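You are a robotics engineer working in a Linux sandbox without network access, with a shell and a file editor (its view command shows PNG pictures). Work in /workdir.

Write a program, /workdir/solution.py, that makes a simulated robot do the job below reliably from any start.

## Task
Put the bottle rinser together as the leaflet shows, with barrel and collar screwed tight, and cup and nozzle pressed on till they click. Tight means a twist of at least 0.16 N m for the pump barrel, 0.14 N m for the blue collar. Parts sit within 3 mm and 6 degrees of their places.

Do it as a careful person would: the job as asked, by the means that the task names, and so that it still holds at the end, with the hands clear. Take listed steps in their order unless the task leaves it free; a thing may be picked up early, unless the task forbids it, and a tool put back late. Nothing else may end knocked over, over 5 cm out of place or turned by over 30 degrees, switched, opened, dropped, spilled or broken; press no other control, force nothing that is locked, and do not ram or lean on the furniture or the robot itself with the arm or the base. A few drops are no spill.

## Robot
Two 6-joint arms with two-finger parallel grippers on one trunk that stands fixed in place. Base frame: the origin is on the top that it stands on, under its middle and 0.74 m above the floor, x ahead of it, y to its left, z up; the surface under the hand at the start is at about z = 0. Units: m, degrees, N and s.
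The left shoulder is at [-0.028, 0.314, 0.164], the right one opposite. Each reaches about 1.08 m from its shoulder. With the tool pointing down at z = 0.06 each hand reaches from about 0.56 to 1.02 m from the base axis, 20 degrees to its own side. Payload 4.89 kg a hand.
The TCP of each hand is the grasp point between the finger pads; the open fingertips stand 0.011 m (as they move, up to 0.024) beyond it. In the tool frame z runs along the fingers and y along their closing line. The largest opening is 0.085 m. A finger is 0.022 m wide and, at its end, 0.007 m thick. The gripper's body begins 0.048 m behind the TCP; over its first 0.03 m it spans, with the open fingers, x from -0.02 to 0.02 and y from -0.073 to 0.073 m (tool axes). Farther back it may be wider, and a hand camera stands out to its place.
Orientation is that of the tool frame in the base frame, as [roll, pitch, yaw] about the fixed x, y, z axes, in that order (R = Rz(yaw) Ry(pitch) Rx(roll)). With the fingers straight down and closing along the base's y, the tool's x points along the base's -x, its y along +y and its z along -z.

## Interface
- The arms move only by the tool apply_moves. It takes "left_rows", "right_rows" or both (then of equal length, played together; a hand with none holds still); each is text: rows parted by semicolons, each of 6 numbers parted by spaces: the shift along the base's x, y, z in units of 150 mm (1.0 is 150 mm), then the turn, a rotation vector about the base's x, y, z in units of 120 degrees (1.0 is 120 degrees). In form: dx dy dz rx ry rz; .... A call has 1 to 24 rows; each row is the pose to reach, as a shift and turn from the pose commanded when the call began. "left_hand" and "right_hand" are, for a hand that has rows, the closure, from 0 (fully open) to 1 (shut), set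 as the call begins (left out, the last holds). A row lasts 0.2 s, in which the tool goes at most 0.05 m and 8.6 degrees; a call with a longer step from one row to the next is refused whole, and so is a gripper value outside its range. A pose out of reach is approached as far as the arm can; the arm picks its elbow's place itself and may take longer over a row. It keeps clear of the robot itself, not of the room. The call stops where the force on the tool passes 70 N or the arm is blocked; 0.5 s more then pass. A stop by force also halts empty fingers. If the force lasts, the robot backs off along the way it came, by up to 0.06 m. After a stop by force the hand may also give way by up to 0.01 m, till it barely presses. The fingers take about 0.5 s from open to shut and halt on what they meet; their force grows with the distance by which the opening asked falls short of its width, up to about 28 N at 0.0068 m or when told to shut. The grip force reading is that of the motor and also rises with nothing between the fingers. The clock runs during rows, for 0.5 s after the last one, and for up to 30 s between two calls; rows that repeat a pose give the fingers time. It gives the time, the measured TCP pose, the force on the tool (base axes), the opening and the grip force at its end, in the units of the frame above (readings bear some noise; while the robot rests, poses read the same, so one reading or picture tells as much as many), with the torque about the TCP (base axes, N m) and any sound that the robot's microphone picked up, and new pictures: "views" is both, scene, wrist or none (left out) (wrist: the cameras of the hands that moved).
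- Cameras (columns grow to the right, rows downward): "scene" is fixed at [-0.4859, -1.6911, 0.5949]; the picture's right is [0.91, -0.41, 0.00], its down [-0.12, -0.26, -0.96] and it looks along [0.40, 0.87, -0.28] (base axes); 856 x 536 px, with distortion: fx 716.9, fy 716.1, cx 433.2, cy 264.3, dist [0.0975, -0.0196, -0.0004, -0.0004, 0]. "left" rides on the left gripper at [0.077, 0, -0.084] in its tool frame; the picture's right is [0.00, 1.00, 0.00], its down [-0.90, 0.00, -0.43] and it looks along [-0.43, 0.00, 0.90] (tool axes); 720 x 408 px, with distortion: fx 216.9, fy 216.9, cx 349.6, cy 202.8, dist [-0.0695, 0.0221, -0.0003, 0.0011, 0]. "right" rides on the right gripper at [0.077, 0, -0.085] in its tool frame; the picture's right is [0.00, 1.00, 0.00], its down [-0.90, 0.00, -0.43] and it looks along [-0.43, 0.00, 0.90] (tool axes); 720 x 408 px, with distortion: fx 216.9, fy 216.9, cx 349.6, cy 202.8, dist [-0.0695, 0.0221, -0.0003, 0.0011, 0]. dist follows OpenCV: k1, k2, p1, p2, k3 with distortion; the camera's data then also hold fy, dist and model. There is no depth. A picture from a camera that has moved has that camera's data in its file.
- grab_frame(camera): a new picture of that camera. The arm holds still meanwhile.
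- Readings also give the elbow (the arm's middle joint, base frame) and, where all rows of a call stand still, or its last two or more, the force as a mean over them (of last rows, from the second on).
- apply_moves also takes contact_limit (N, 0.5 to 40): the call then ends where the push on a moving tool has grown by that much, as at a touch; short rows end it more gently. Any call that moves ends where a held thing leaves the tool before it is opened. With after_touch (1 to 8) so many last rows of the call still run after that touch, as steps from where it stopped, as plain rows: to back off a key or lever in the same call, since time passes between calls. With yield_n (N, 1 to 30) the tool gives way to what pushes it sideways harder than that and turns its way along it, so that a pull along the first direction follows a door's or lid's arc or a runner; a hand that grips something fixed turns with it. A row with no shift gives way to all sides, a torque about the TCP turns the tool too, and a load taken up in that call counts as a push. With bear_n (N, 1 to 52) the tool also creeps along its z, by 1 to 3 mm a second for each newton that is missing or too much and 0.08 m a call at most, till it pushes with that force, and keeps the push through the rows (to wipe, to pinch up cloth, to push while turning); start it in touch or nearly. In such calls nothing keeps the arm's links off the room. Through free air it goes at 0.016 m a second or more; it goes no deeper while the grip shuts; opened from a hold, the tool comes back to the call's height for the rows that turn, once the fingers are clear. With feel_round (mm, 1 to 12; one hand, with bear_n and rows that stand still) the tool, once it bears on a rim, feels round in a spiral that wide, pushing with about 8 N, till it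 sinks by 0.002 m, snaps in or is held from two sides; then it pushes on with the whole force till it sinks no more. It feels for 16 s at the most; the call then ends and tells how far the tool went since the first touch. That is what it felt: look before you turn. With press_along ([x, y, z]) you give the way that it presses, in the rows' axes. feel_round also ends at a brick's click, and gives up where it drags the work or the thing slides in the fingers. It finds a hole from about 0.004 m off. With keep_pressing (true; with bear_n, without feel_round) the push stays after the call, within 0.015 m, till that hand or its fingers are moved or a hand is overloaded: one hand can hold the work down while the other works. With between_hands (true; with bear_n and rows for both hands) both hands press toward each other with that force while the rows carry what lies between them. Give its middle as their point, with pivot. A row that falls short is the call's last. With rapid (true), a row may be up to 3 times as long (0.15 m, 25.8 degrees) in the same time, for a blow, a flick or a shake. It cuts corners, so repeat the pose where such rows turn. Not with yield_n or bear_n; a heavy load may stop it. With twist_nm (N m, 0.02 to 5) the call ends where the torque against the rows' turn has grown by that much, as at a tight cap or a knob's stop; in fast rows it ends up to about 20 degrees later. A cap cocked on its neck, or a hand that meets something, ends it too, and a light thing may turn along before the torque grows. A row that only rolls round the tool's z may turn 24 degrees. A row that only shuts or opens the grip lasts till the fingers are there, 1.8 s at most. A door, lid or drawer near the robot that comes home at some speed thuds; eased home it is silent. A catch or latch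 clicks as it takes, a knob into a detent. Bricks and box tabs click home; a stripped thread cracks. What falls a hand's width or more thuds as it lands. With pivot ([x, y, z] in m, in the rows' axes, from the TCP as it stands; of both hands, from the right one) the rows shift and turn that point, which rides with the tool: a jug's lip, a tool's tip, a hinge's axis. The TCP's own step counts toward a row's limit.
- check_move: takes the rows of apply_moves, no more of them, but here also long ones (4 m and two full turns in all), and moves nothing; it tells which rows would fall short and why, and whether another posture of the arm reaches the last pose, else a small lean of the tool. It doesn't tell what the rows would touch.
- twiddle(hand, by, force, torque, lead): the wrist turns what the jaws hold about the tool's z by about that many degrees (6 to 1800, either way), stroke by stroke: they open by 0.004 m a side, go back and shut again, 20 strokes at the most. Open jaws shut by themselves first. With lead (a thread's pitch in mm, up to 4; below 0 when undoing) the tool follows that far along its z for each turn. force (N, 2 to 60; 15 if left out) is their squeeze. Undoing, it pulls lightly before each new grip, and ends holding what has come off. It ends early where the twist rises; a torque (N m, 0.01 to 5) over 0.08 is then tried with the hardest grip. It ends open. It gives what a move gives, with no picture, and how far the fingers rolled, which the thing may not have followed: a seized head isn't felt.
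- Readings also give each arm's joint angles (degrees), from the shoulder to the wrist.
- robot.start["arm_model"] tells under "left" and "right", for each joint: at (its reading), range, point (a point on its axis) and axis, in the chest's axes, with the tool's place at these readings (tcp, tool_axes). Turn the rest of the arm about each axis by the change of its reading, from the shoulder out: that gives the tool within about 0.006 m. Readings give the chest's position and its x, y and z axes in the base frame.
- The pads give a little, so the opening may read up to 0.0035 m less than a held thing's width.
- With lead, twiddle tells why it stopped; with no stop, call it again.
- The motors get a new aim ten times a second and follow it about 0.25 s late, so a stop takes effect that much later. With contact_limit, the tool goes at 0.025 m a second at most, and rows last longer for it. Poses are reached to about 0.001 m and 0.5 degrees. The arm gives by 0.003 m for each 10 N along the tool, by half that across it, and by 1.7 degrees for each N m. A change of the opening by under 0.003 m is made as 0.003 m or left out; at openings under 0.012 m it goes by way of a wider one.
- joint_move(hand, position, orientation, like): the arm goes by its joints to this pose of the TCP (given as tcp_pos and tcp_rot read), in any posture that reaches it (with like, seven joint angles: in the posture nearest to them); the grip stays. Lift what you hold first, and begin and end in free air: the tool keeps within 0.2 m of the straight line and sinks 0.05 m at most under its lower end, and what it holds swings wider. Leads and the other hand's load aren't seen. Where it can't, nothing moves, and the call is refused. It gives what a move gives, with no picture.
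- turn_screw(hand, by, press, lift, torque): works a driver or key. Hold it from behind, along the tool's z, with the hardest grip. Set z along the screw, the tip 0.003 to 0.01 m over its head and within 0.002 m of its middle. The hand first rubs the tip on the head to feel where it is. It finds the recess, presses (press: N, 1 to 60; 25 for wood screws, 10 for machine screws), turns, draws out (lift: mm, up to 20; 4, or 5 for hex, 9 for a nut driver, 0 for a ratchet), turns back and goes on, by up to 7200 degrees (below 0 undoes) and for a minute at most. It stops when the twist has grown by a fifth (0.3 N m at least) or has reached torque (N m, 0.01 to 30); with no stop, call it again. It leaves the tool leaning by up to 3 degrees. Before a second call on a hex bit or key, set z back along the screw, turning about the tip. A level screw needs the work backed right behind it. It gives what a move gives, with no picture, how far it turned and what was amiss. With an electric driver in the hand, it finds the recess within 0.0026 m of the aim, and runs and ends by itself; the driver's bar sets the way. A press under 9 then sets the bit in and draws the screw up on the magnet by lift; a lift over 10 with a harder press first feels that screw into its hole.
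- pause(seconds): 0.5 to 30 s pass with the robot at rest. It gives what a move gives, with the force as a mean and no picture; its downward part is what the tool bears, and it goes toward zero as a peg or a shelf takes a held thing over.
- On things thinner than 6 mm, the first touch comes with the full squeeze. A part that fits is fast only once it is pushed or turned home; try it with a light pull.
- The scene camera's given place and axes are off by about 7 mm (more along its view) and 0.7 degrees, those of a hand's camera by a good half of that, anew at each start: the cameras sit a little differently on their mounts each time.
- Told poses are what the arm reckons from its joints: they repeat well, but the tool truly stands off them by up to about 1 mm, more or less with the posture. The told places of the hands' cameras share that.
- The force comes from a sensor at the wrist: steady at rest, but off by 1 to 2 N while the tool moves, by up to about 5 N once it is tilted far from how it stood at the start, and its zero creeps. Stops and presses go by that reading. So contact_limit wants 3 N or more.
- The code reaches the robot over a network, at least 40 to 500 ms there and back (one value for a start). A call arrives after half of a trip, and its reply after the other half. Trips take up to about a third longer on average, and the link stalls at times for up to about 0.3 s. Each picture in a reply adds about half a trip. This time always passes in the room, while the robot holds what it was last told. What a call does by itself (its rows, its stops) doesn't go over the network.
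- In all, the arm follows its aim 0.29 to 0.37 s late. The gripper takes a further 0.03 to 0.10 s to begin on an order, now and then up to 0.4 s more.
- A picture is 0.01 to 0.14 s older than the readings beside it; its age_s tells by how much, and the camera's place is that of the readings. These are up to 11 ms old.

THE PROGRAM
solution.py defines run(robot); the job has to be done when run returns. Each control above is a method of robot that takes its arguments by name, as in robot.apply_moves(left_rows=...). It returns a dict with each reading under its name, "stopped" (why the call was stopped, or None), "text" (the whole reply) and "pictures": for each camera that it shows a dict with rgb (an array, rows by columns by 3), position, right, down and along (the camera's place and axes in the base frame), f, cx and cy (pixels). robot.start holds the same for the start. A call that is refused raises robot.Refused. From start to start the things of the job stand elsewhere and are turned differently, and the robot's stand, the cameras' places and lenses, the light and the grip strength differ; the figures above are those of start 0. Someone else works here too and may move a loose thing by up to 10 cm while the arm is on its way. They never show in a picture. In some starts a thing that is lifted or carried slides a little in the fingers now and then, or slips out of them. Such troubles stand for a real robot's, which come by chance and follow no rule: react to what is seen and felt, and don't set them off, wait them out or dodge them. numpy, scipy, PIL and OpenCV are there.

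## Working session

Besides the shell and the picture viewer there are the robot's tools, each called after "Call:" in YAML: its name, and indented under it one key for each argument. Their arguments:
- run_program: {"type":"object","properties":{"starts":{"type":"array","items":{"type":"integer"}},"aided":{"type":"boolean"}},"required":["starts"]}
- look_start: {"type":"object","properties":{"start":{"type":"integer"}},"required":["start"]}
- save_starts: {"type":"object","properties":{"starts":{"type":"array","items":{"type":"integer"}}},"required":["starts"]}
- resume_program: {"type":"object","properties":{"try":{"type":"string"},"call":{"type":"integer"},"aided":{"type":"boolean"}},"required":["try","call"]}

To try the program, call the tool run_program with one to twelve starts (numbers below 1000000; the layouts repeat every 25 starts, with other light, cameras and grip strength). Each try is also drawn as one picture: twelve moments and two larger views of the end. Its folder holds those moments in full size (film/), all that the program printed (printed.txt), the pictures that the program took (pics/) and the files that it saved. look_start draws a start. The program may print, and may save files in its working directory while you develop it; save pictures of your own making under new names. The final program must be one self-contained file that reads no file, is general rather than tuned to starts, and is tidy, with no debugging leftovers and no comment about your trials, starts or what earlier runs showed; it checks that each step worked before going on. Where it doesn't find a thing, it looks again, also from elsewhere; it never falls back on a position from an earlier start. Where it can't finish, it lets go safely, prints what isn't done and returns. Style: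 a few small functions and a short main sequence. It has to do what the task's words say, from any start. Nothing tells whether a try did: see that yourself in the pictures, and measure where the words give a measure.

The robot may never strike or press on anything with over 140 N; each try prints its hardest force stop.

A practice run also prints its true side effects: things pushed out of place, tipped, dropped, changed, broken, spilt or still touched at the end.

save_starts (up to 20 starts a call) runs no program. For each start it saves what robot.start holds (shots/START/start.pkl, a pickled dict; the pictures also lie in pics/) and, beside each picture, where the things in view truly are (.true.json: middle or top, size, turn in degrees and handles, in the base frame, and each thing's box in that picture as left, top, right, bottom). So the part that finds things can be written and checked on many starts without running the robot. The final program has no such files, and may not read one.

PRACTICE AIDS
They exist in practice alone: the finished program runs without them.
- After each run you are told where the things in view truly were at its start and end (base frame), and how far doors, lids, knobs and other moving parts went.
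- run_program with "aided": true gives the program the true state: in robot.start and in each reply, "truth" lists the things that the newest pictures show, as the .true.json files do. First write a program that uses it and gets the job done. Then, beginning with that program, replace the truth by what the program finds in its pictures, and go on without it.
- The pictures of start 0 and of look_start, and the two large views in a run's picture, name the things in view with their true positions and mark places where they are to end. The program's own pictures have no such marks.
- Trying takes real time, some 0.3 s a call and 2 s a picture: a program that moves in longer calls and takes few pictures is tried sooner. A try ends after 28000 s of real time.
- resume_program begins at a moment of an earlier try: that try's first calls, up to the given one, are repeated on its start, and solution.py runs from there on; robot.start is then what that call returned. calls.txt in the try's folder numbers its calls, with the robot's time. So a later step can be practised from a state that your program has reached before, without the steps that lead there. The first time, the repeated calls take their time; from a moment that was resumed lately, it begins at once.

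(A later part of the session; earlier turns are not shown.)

```bash
cd /workdir; ls runs | tail -20; wc -l dev/s*.py
```

```text
013_start43
013_start48
014_start51
014_start54
014_start55
014_start60
014_start62
014_start64
015_start50
015_start52
015_start53
015_start56
015_start57
015_start58
015_start59
015_start61
015_start63
015_start65
015_start66
015_start67
   89 dev/s1_geometry.py
  133 dev/s2_things.py
   90 dev/s3_robot.py
  236 dev/s4_motion.py
  263 dev/s5_pictures.py
  184 dev/s6_looking.py
  226 dev/s7_handling.py
  179 dev/s8_job.py
 1400 total
```

```bash
cd /workdir; cat dev/s1_geometry.py dev/s2_things.py dev/s3_robot.py
```

```text
"""Puts the bottle rinser together with two arms and their hand cameras."""
import re
from dataclasses import dataclass, replace
from functools import cached_property, partial
from itertools import islice, product

import cv2
import numpy as np
from scipy.ndimage import maximum_filter
from scipy.spatial.distance import cdist
from scipy.spatial.transform import Rotation

MM = 0.001
X, Y, Z = np.eye(3)
HANDS = ("left", "right")


class Trouble(Exception):
    """A step did not work."""


class NoWay(Trouble):
    """An arm cannot get to a place; it has not moved."""


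# ---------------------------------------------------------------- poses (4 x 4 matrices)

def frame(at=(0, 0, 0), turn=(0, 0, 0)):
    """The pose at a place, turned by a rotation vector in degrees."""
    pose = np.eye(4)
    pose[:3, :3] = Rotation.from_rotvec(np.radians(turn)).as_matrix()
    pose[:3, 3] = at
    return pose


def frame_along(at, axis, side=None):
    """The pose whose z runs along `axis` and whose y is as near to `side` as can be."""
    z = unit(axis)
    if side is None:
        side = Y if abs(z[1]) < 0.9 else X
    x = unit(np.cross(side, z))
    pose = frame(at)
    pose[:3, :3] = np.column_stack([x, np.cross(z, x), z])
    return pose


def inverse(pose):
    return np.linalg.inv(pose)


def place(pose, points):
    return np.asarray(points) @ pose[:3, :3].T + pose[:3, 3]


def unit(vectors):
    return vectors / (np.linalg.norm(vectors, axis=-1, keepdims=True) + 1e-12)


def turn_between(start, end):
    """The rotation vector, in degrees, that turns one pose into another."""
    return Rotation.from_matrix(end[:3, :3] @ start[:3, :3].T).as_rotvec(degrees=True)


def distance(a, b):
    return np.linalg.norm(a[:3, 3] - b[:3, 3])


def lean(a, b=np.eye(4)):
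    """The angle in degrees between the z axes of two poses."""
    return np.degrees(np.arccos(np.clip(a[:3, 2] @ b[:3, 2], -1, 1)))


def heading(degrees):
    angles = np.radians(degrees)
    return np.stack([np.cos(angles), np.sin(angles), 0 * angles], axis=-1)


def shifted(pose, by):
    return frame(by) @ pose


def backed(pose, by):
    """A tool pose drawn back along its own axis."""
    return pose @ frame(-by * Z)


def spun(pose, about, degrees):
    """A pose turned anticlockwise about the upright line through a point."""
    return frame(about, degrees * Z) @ shifted(pose, -about)


# ---------------------------------------------------------------- the things on the table

class Part:
    """A solid of revolution about its own z axis, which points up once it is assembled.

    `profile` runs anticlockwise through (radius, height) in mm; `tilts` are the leans at which it can rest;
    `waist` is the (radius, height) at which it is gripped.
    """

    def __init__(self, name, colour, profile, tilts=(0,), waist=(0, 0)):
        self.name, self.colour, self.tilts = name, colour, tilts
        self.profile, self.waist = np.array(profile) * MM, np.array(waist) * MM
        self.radius, self.height = self.profile.max(axis=0)
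        self.middle, self.span = self.height / 2 * Z, np.hypot(self.radius, self.height / 2)
        reach = min(self.radius, self.height / 2)
        self.balls = np.array([[0, 0, z, self.radius] for z in np.linspace(reach, self.height - reach, 5)])
        sides = np.roll(self.profile, -1, axis=0) - self.profile
        off_axis = 2 * self.profile[:, 0] + sides[:, 0] > 0
        self.corners, self.sides = self.profile[off_axis], sides[off_axis]
        self.normals = unit(self.sides[:, ::-1] * (1, -1))

    def resting(self, at, tilt=0, bearing=0):
        """Its pose with its middle over a point of the table and its top leaning toward a bearing."""
        pose = frame(turn=bearing * Z) @ frame(turn=tilt * Y)
        pose[:2, 3] = at[:2] - place(pose, self.middle)[:2]
        pose[2, 3] = (self.profile @ (abs(pose[2, 0]), -pose[2, 2])).max()
        return pose

    def from_sides(self, points):
        """Where points (..., 1 or sides, 3) lie from each side's corner, and how far they are from that side."""
        off = np.stack([np.hypot(points[..., 0], points[..., 1]), points[..., 2]], -1) - self.corners
        share = np.clip((off * self.sides).sum(-1) / (self.sides ** 2).sum(-1), 0, 1)
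        return off, np.linalg.norm(off - share[..., None] * self.sides, axis=-1)

    def gap(self, points):
        """Signed distance of points, given in its own frame, from its surface."""
        off, gaps = self.from_sides(points[..., None, :])
        crosses = (off[..., 1] < 0) != (off[..., 1] < self.sides[:, 1])
        crosses &= (off * self.normals).sum(-1) * self.sides[:, 1] < 0
        return np.where(crosses.sum(-1) % 2, -1, 1) * gaps.min(-1)

    def hit(self, eye, rays):
        """How far each ray from the eye goes till it meets the surface; inf where it misses."""
        rise, flare = self.sides[:, 1], self.sides[:, 0]
        level, slope = self.corners[:, 0] * rise + (eye[2] - self.corners[:, 1]) * flare, rays[:, 2:] * flare
        a = rise ** 2 * (rays[:, :2] ** 2).sum(1, keepdims=True) - slope ** 2 + 1e-18
        b = rise ** 2 * (rays[:, :2] @ eye[:2])[:, None] - level * slope
        c = rise ** 2 * (eye[:2] @ eye[:2]) - level ** 2
        root = np.sqrt(np.maximum(b * b - a * c, 0))
        lengths = np.stack([(-b - root) / a, (-b + root) / a])
        _, gaps = self.from_sides(eye + lengths[..., None] * rays[:, None])
        return np.where((gaps < 1e-5) & (lengths > 0), lengths, np.inf).min(axis=(0, 2))

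    def edges(self, eye):
        """Points, with their tangents, of the outlines and sharp rims that are seen from the eye."""
        points, tangents = [], []
        toward, aside = np.arctan2(eye[1], eye[0]), np.hypot(eye[0], eye[1])
        for k, ((radius, z), side, normal) in enumerate(zip(self.corners, self.sides, self.normals)):
            angles = np.linspace(0, 360, int(np.clip(radius / 0.0005, 10, 72)), endpoint=False)
            ring = heading(angles)
            both = self.normals[[k - 1, k]]
            facing = np.outer(ring @ eye - radius, both[:, 0]) + (eye[2] - z) * both[:, 1] > 0
            keep = (facing.any(1) if both[0] @ both[1] < 0.5 else facing[:, 0] != facing[:, 1]) & (radius > 0)
            points.append(radius * ring[keep] + z * Z)
            tangents.append(heading(angles[keep] + 90))
            grazing = radius * normal[0] - (eye[2] - z) * normal[1]
            if abs(grazing) < abs(normal[0] * aside):
                count = int(np.linalg.norm(side) / 0.003) + 1
                along = (radius, z) + np.outer((np.arange(count) + 0.5) / count, side)
                for out in heading(np.degrees(toward + np.arccos(grazing / normal[0] / aside) * np.array([1, -1]))):
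                    points.append(along @ (out, Z))
                    tangents.append(np.tile(unit(side @ (out, Z)), (count, 1)))
        points, tangents = np.vstack(points), np.vstack(tangents)
        seen = self.hit(eye, unit(points - eye)) > np.linalg.norm(points - eye, axis=1) - 1.5 * MM
        return points[seen], tangents[seen]

    def bearings(self, tilt):
        return range(0, 360, 15) if tilt % 180 else [0]

    @cached_property
    def cloud(self):
        """Points scattered through it and the air close around it."""
        margin = 6 * MM + self.radius / 6
        points = self.middle + np.random.default_rng(0).uniform(-1, 1, (20000, 3)) * (self.span + margin)
        return points[(self.gap(points) < margin) & (points[:, 2] > -margin)][:200]


class Tent(Part):
    """The leaflet: a board that leans back along its own x, on a prop."""
    FACES = np.array([(-0.866, 0, 0.5), (0.989, 0, 0.149), -Z, Y, -Y])
    OFFSETS = np.array([0.0663, 0.1152, 0, 0.21, 0.21])

    def gap(self, points):
        beyond = points @ self.FACES.T - self.OFFSETS
        side_view = np.maximum.reduce([*np.moveaxis(beyond[..., :2], -1, 0), points[..., 2] - self.height,
                                       -0.0765 - points[..., 0]])
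        across = beyond[..., 3:].max(-1)
        return np.where(np.minimum(side_view, across) > 0, np.hypot(side_view, across), np.maximum(side_view, across))

    def hit(self, eye, rays):
        slopes = rays @ self.FACES.T + 1e-12
        lengths = (self.OFFSETS - self.FACES @ eye) / slopes
        enters, leaves = np.where(slopes < 0, lengths, 0).max(1), np.where(slopes > 0, lengths, np.inf).min(1)
        return np.where((enters < leaves) & (enters > 0), enters, np.inf)

    def edges(self, eye):
        run, end, slant = np.linspace(-0.9, 0.9, 20), np.ones(20), np.array([0.0765, 0, 0.1325])
        points = np.outer(np.r_[run, run, end, -end], 0.21 * Y) + np.outer(np.r_[end, -end, run, run], slant)
        return self.middle + points, np.repeat([Y, Y, unit(slant), unit(slant)], 20, axis=0)

    def bearings(self, tilt):
        return range(-24, 25, 8)


BASIN = Part("basin", "red", [(0, 0), (80, 0), (97.9, 52), (90.6, 52), (76.4, 4.4), (22.7, 4.4), (22.7, 20.5),
                              (18.6, 20.5), (18.6, 4.4), (0, 4.4)])
BARREL = Part("barrel", "white", [(0, 0.3), (16.7, 0.3), (17.2, 3), (17.2, 83.5), (15.7, 85), (14, 85), (14, 6), (0, 6)],
              (90, 0, 180), (17, 62))
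BALL = Part("ball", "green", [(8 * np.sin(a), 8 - 8 * np.cos(a)) for a in np.linspace(0, np.pi, 13)], (0,), (8, 8))
SPRING = Part("spring", "steel", [(0, 0), (12.5, 0), (12.5, 59), (0, 59)], (0, 90), (12, 55))
PLUNGER = Part("plunger", "white", [(0, 0), (11.1, 0), (12.5, 2), (12.5, 13.8), (5.9, 13.8), (5.9, 55), (4.9, 55),
                                    (4.9, 69), (3.5, 69), (3.5, 80), (2.3, 82), (0, 82)], (0, 98), (6, 45))
COLLAR = Part("collar", "blue", [(17.5, 0), (22.8, 0), (22.8, 20), (6.2, 20), (6.2, 14), (17.5, 14)], (0, 90, 180), (22.7, 23))
CUP = Part("cup", "red", [(5, 0), (14.2, 0), (14.2, 14), (25.9, 27), (25.9, 36), (22.5, 36), (22.5, 29), (10, 14), (5, 14)],
           (0, 67, 180), (25, 31))
NOZZLE = Part("nozzle", "yellow", [(4, 0), (9.3, 0), (9.3, 13), (6.9, 13), (6.9, 42), (3.8, 52), (0, 52), (0, 13), (4, 13)],
              (94.2, 0), (7, 38))
DISH = Part("dish", "shiny", [(0, 0), (20, 0), (24, 7), (22, 7), (19, 1.5), (0, 1.5)])
LEAFLET = Tent("leaflet", "paper", [(0, 0), (240, 0), (240, 265), (0, 265)])
LOOSE = (BARREL, BALL, SPRING, PLUNGER, COLLAR, CUP, NOZZLE)
THINGS = (LEAFLET, BASIN, CUP, COLLAR, NOZZLE, BALL, BARREL, PLUNGER, SPRING, DISH)  # plainest to see first


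# ---------------------------------------------------------------- the robot's shape and joints

SHOULDER = np.array([0.06, -0.42, 0.164])  # of the right arm; the left one is its mirror image
UPPER_ARM, FOREARM, WRIST_AHEAD, WRIST_ASIDE, HAND = 0.425, 0.392, 0.1, 0.134, 0.242
JOINT_LOW = np.array([-167, -90, 12, -62, 15, -172])
JOINT_HIGH = np.array([167, 108, 161, 268, 165, 172])
POINTING_DOWN = frame(turn=(0, 180, 0))
MIRROR = {"left": np.diag([1.0, -1, 1, 1]), "right": np.eye(4)}
OPEN = 0.085


def other(hand):
    return "left" if hand == "right" else "right"


def chain(start, end, radius):
    """Spheres (x, y, z, radius) that fill a rod."""
    count = int(np.ceil(np.linalg.norm(np.subtract(end, start)) / (0.75 * radius))) + 1
    return np.column_stack([np.linspace(start, end, count), np.full(count, radius)])


POLE = np.vstack([chain((0, 0, 0.012), (0, 0, 0.03), 0.052), chain((-0.085, 0, 0.08), (0.055, 0, 0.08), 0.034),
                  chain((0.005, 0, 0.09), (-0.17, 0, 0.8), 0.028), chain((-0.17, 0, 0.88), (-0.2, 0, 1.05), 0.1)])
LINKS = [np.vstack([chain((0, 0, -0.15), (0, 0, -0.13), 0.079), chain((0, 0, -0.09), (0, 0, 0.012), 0.067)]),
         np.vstack([chain((0, 0.07, 0), (0, 0.15, 0), 0.067), chain((0, 0.138, 0.05), (0, 0.138, 0.37), 0.054)]),
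         np.vstack([chain((0, 0.02, 0), (0, 0.15, 0), 0.067), chain((0, 0.007, 0.06), (0, 0.007, 0.35), 0.045)]),
         np.vstack([chain((0, -0.01, 0), (0, 0.09, 0), 0.045), chain((-0.018, 0.134, 0), (0.06, 0.134, 0), 0.045)]),
         chain((0, 0, 0.018), (0, 0, -0.1), 0.045)]


def fingertip(width):
    """How far the fingertips stand beyond the TCP at this opening."""
    return np.sqrt(0.057 ** 2 - (width / 2 - 0.005) ** 2) - 0.032


def hand_balls(width):
    """Spheres that fill the gripper and its camera, in the tool frame."""
    y, tip = width / 2, fingertip(width)
    pin, knuckle = (0, y + 0.024, tip - 0.052), (0, 0.058, -0.063 - 0.28 * width)
    pad = [[x, y + 0.0037, tip - back, 0.0037] for x in (-0.0075, 0, 0.0075) for back in np.arange(0.0035, 0.04, 0.007)]
    finger = np.vstack([pad, [[0, y + 0.011, tip - 0.035, 0.0115], [0, y + 0.013, tip - 0.048, 0.015]],
                        np.column_stack([np.linspace(pin, knuckle, 4), np.full(4, 0.013)]),
                        [[0, y / 2 + 0.014, -0.062, 0.02], [0, 0.043, -0.08, 0.016]]])
    body = [[0, 0, -0.115, 0.043], [0, 0, -0.092, 0.04], [-0.04, 0, -0.085, 0.027], [-0.04, 0, -0.11, 0.027],
            [0.053, 0, -0.108, 0.015], [0.081, 0, -0.095, 0.021]]
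    return np.vstack([finger, finger * (1, -1, 1, 1), body])


def link_frames(hand, joints):
    """Poses (n, 6, 4, 4) of the five links and the tool for n rows of joint angles."""
    joints = np.atleast_2d(joints)
    steps = [(SHOULDER, Z, joints[:, 0]), ((0, 0, 0), Y, joints[:, 1]), ((0, 0, UPPER_ARM), Y, joints[:, 2]),
             ((0, 0, FOREARM), Y, -joints[:, 3]), ((WRIST_AHEAD, WRIST_ASIDE, 0), X, 90 - joints[:, 4]),
             ((0, 0, -HAND), Z, -joints[:, 5])]
    pose, frames = MIRROR[hand], []
    for offset, axis, angles in steps:
        step = np.tile(frame(offset), (len(joints), 1, 1))
        step[:, :3, :3] = Rotation.from_rotvec(np.radians(angles)[:, None] * axis).as_matrix()
        pose = pose @ step
        frames.append(pose)
    frames[-1] = pose @ POINTING_DOWN @ MIRROR[hand]
    return np.stack(frames, axis=1)


def joints_for(hand, poses):
    """Joint angles (n, 6) that give n tool poses; a row is NaN where the pose is out of reach."""
    poses = MIRROR[hand] @ np.reshape(poses, (-1, 4, 4)) @ MIRROR[hand]
    wrist = poses[:, :3, 3] - HAND * poses[:, :3, 2] - SHOULDER
    ahead = np.sqrt(np.maximum(wrist[:, 0] ** 2 + wrist[:, 1] ** 2 - WRIST_ASIDE ** 2, 1e-9))
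    swing = (np.arctan2(wrist[:, 1], wrist[:, 0]) - np.arctan2(WRIST_ASIDE, ahead) + np.pi) % (2 * np.pi) - np.pi
    rest = Rotation.from_rotvec(-swing[:, None] * Z).as_matrix() @ poses[:, :3, :3] @ POINTING_DOWN[:3, :3]
    pitch, roll = np.arctan2(rest[:, 0, 2], rest[:, 2, 2]), -np.arcsin(np.clip(rest[:, 1, 2], -1, 1))
    out, up = ahead - WRIST_AHEAD * np.cos(pitch), wrist[:, 2] + WRIST_AHEAD * np.sin(pitch)
    elbow = np.arccos(np.clip((out ** 2 + up ** 2 - UPPER_ARM ** 2 - FOREARM ** 2) / (2 * UPPER_ARM * FOREARM), -1, 1))
    lift = np.arctan2(out, up) - np.arctan2(FOREARM * np.sin(elbow), UPPER_ARM + FOREARM * np.cos(elbow))
    joints = np.degrees(np.column_stack([swing, lift, elbow, lift + elbow - pitch, np.pi / 2 - roll,
                                         -np.arctan2(rest[:, 1, 0], rest[:, 1, 1])]))
    joints[(ahead < 0.08) | (joints < JOINT_LOW).any(1) | (joints > JOINT_HIGH).any(1)] = np.nan
    return joints


def arm_balls(hand, joints, carried):
    """Centres (n, m, 3), radii (m) and link numbers (m) of the spheres that fill an arm and what it carries."""
    frames, groups = link_frames(hand, joints), LINKS + [carried]
    centres = [balls[:, :3] @ frames[:, k, :3, :3].transpose(0, 2, 1) + frames[:, k, None, :3, 3]
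               for k, balls in enumerate(groups)]
    links = np.repeat(np.arange(6), [len(balls) for balls in groups])
    return np.concatenate(centres, axis=1), np.vstack(groups)[:, 3], links
```

```bash
cd /workdir; cat dev/s4_motion.py
```

```text
# ---------------------------------------------------------------- moving without touching anything

ROOM_LOW, ROOM_HIGH = np.array([-0.42, -0.9, -1]), np.array([0.76, 0.9, 1.1])
TABLE_HALF, NEIGHBOUR_TOP = 0.68, 0.32
SWEEP = np.radians([0.85, 0.85, 0.6, 0.3, 0.27, 0.11])  # metres that a degree of each joint moves the hand
PARKED = np.array([[swing, -15, 55, 40, 90, 0] for swing in (-45, -90, -135, -165, 0, 45)], float)


def camera_pose(shot):
    return frame_along(shot["position"], shot["along"], shot["down"])


class Rig:
    """The robot, its newest readings, and what is known of the things around it."""

    def __init__(self, robot):
        self.robot, self.reading = robot, robot.start
        self.things, self.last_seen, self.held, self.fitted = {}, {}, {}, []
        self.told_mounts = {hand: inverse(self.tool(hand)) @ camera_pose(robot.start["pictures"][hand]) for hand in HANDS}
        self.mounts = dict(self.told_mounts)
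        self.chance, self.clicked = np.random.default_rng(0), False

    def tool(self, hand):
        pose = frame(self.reading[f"{hand}_tcp_pos"])
        pose[:3, :3] = Rotation.from_euler("xyz", self.reading[f"{hand}_tcp_rot"], degrees=True).as_matrix()
        return pose

    def joints(self, hand):
        return np.delete(self.reading[f"{hand}_joint angles"], 2)

    def width(self, hand):
        return min(self.reading[f"{hand}_width"], OPEN)

    def carried(self, hand):
        """Spheres, in the tool frame, of a hand and what it holds."""
        balls = hand_balls(self.width(hand))
        if hand not in self.held:
            return balls
        grip = self.held[hand]
        return np.vstack([balls, np.column_stack([place(grip.in_hand, grip.part.balls[:, :3]), grip.part.balls[:, 3]])])

    def body(self, hand, joints=None):
        """Spheres (x, y, z, radius) of an arm, in the base frame."""
        joints = self.joints(hand) if joints is None else joints
        centres, radii, _ = arm_balls(hand, joints, hand_balls(self.width(hand)))
        return np.column_stack([centres[0], radii])

    def foot(self, hand):
        return self.body(hand)[:len(LINKS[0])]


def ball_gaps(centres, radii, balls):
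    """The gap between each of the spheres (n, m) and the nearest of some others."""
    gaps = cdist(centres.reshape(-1, 3), balls[:, :3]) - balls[:, 3]
    return gaps.min(axis=1).reshape(centres.shape[:2]) - radii


def room_gaps(rig, centres, radii, skip, floor):
    """The gap between each sphere and the table, the room, the leaflet and the things."""
    gaps = np.minimum(centres - ROOM_LOW, ROOM_HIGH - centres).min(-1)
    gaps = np.minimum(gaps, np.maximum(TABLE_HALF - np.abs(centres[..., 1]), centres[..., 2] - NEIGHBOUR_TOP))
    if LEAFLET not in rig.things:
        gaps = np.minimum(gaps, np.maximum(0.25 + centres[..., 2] / 2 - centres[..., 0], centres[..., 2] - LEAFLET.height))
    for part, pose in rig.things.items():
        local = place(inverse(pose), centres)
        near = np.linalg.norm(local - part.middle, axis=-1) < part.span + radii + 0.04
        if part not in skip and near.any():
            gaps[near] = np.minimum(gaps[near], part.gap(local[near]))
    return np.minimum(gaps - radii, floor * (centres[..., 2] - radii) + 0.02 * (radii < 0.005))


def clearance(rig, hand, joints, carried, skip=(), floor=1.0, fellow=None):
    """For each row of joints, the least gap between the arm and anything else; -1 where out of reach.

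    The gap to the table counts `floor` times; of the other arm only the foot counts unless `fellow` is given.
    """
    joints = np.atleast_2d(joints)
    if fellow is None:
        fellow = rig.foot(other(hand))
    least = np.full(len(joints), -1.0)
    valid = np.flatnonzero(~np.isnan(joints).any(axis=1))
    for rows in np.array_split(valid, len(valid) // 100 + 1) if len(valid) else ():
        centres, radii, links = arm_balls(hand, joints[rows], carried)
        moving = links > 0
        gaps = np.minimum(room_gaps(rig, centres[:, moving], radii[moving], skip, floor),
                          ball_gaps(centres[:, moving], radii[moving], np.vstack([POLE, fellow]))).min(axis=1)
        for link, first in ((0, 2), (1, 3), (2, 5)):
            a, b = links == link, links >= first
            apart = np.linalg.norm(centres[:, a, None] - centres[:, None, b], axis=-1)
            gaps = np.minimum(gaps, (apart - radii[a, None] - radii[b]).min(axis=(1, 2)))
        least[rows] = gaps
    return least


def room_along(rig, hand, courses, width, skip=()):
    """For each course of tool poses (n, k, 4, 4), the least gap along it; -1 where the arm can't follow it."""
    joints = joints_for(hand, courses).reshape(len(courses), -1, 6)
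    joints[~(np.ptp(joints, axis=1) < 60).all(axis=1)] = np.nan
    return clearance(rig, hand, joints.reshape(-1, 6), hand_balls(width), skip).reshape(joints.shape[:2]).min(axis=1)


def stride(a, b):
    return np.linalg.norm((a - b) * SWEEP, axis=-1)


def explore(start, goal, free, chance):
    """Joint waypoints from start to goal, found by growing two random trees toward each other."""
    trees = [[[start]], [[goal]]]
    for turn in range(700):
        target, ways = chance.uniform(JOINT_LOW, JOINT_HIGH), {}
        for side, reach in ((turn % 2, 0.25), (1 - turn % 2, np.inf)):
            way = trees[side][np.argmin(stride(np.array([way[-1] for way in trees[side]]), target))]
            target = way[-1] + (target - way[-1]) * min(1, reach / (stride(way[-1], target) + 1e-9))
            if not free(way[-1], target):
                break
            ways[side] = way + [target]
            trees[side].append(ways[side])
        else:
            return ways[0] + ways[1][-2::-1]
    return None


def shorten(way, free):
    """The way without the waypoints that it does not need."""
    way = [joints for a, b in zip(way, way[1:]) for joints in np.linspace(a, b, 4)[:-1]] + [way[-1]]
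    kept, at = [way[0]], 0
    while at < len(way) - 1:
        at = next(to for to in range(len(way) - 1, at, -1) if to == at + 1 or free(way[at], way[to]))
        kept.append(way[at])
    return kept


def route(rig, hand, goal):
    """Joint waypoints to the goal that keep well off everything, and more so the farther from their ends."""
    ends = np.array([rig.joints(hand), goal])
    gaps = partial(clearance, rig, hand, carried=rig.carried(hand), floor=0.27, fellow=rig.body(other(hand)))
    at_ends = gaps(ends)
    for margin in (0.025, 0.012, 0.005):
        def free(a, b):
            joints = np.linspace(a, b, int(stride(a, b) / 0.015) + 2)
            eased = at_ends - 2 * MM + 3 * margin * stride(joints[:, None], ends)
            reachable = np.isfinite(joints_for(hand, link_frames(hand, joints[1:])[:, -1])).all()
            return reachable and (gaps(joints) >= np.minimum(margin, eased.min(axis=1))).all()

        for rise in (0, 0.05, 0.1, 0.2, 0.3):
            over = joints_for(hand, shifted(link_frames(hand, ends)[:, -1], rise * Z))
            way = [ends[0], *over, goal] if rise else list(ends)
            if not np.isnan(way).any() and all(map(free, way, way[1:])):
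                return way
        way = explore(*ends, free, rig.chance)
        if way:
            return shorten(way, free)
    raise NoWay(f"the {hand} arm finds no free way")


def play(rig, hand, poses, **options):
    """Moves the tool through the poses, one a row; returns why it was stopped, or None."""
    for first in range(0, len(poses), 24):
        now = rig.tool(hand)
        rows = [np.r_[(pose - now)[:3, 3] / 0.15, turn_between(now, pose) / 120] for pose in poses[first:first + 24]]
        text = "; ".join(" ".join(f"{value:.6f}" for value in row) for row in rows)
        rig.reading = rig.robot.apply_moves(**{f"{hand}_rows": text}, **options)
        rig.clicked |= bool(re.search(r"heard:.*(snap|click)", rig.reading["text"]))
        if hand in rig.held and rig.width(hand) < 3 * MM:
            raise Trouble(f"the {rig.held[hand].part.name} is not in the fingers")
        if rig.reading["stopped"]:
            break
    return rig.reading["stopped"]


def line(start, end, step=0.01):
    """Poses along a straight move, without its start."""
    turn = turn_between(start, end)
    count = int(max(distance(start, end) / step, np.linalg.norm(turn) / 6)) + 1
    poses = np.array([frame(turn=turn * share) @ start for share in np.arange(1, count + 1) / count])
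    poses[:, :3, 3] = np.linspace(start[:3, 3], end[:3, 3], count + 1)[1:]
    return poses


def glide(rig, hand, end, step=0.02, **options):
    """Moves the tool straight to a pose and lets it settle; returns why it was stopped, or None."""
    return play(rig, hand, [*line(rig.tool(hand), end, step), end], **options)


def rows_along(hand, a, b):
    """Tool poses, no farther apart than a row may be, from one set of joint angles to another."""
    joints = np.linspace(a, b, 60)
    poses = link_frames(hand, joints)[:, -1]
    cost = [max(distance(p, q) / 0.04, np.linalg.norm(turn_between(p, q)) / 7.5, np.abs(b - a).max() / 59 / 9)
            for p, q in zip(poses, poses[1:])]
    spent = np.cumsum([0, *cost])
    shares = np.interp(np.linspace(0, spent[-1], int(spent[-1]) + 2)[1:], spent, np.linspace(0, 1, 60))
    return link_frames(hand, a + shares[:, None] * (b - a))[:, -1]


def travel(rig, hand, goal):
    """Takes an arm through free air to the goal's joint angles."""
    if np.isnan(goal).any():
        raise NoWay(f"the {hand} arm cannot reach that far")
    if stride(rig.joints(hand), goal) < 0.003:
        return
    way, poses = route(rig, hand, goal), []
    for a, b in zip(way, way[1:]):
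        poses += list(rows_along(hand, a, b))
        poses.append(poses[-1])
    stopped = play(rig, hand, poses)
    if stopped or stride(rig.joints(hand), goal) > 0.03:
        raise Trouble(f"the {hand} arm did not arrive: {stopped}")


def make_room(rig, hand, joints):
    """Parks the other arm where it is out of the way of a posture, if need be after drawing this one back."""
    idle = other(hand)
    centres, radii, _ = arm_balls(hand, joints, hand_balls(OPEN))
    apart = np.array([ball_gaps(centres, radii, rig.body(idle, park)[len(LINKS[0]):]).min() for park in PARKED])
    score = np.minimum(apart, np.where(PARKED[:, 0] < 0, 0.08, 0.04)) - 0.005 * stride(PARKED, rig.joints(idle))
    score[clearance(rig, idle, PARKED, rig.carried(idle)) < 0.01] -= 1
    try:
        travel(rig, idle, PARKED[np.argmax(score)])
    except NoWay:
        travel(rig, hand, PARKED[0])
        travel(rig, idle, PARKED[np.argmax(score)])


def go(rig, hand, pose):
    """Takes the tool to a pose, after getting the other arm out of the way."""
    joints = joints_for(hand, pose)[0]
    if not np.isnan(joints).any():
        make_room(rig, hand, joints)
    travel(rig, hand, joints)


def set_width(rig, hand, width):
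    play(rig, hand, [rig.tool(hand)], **{f"{hand}_hand": float(np.clip(1 - width / OPEN, 0, 1))})
```

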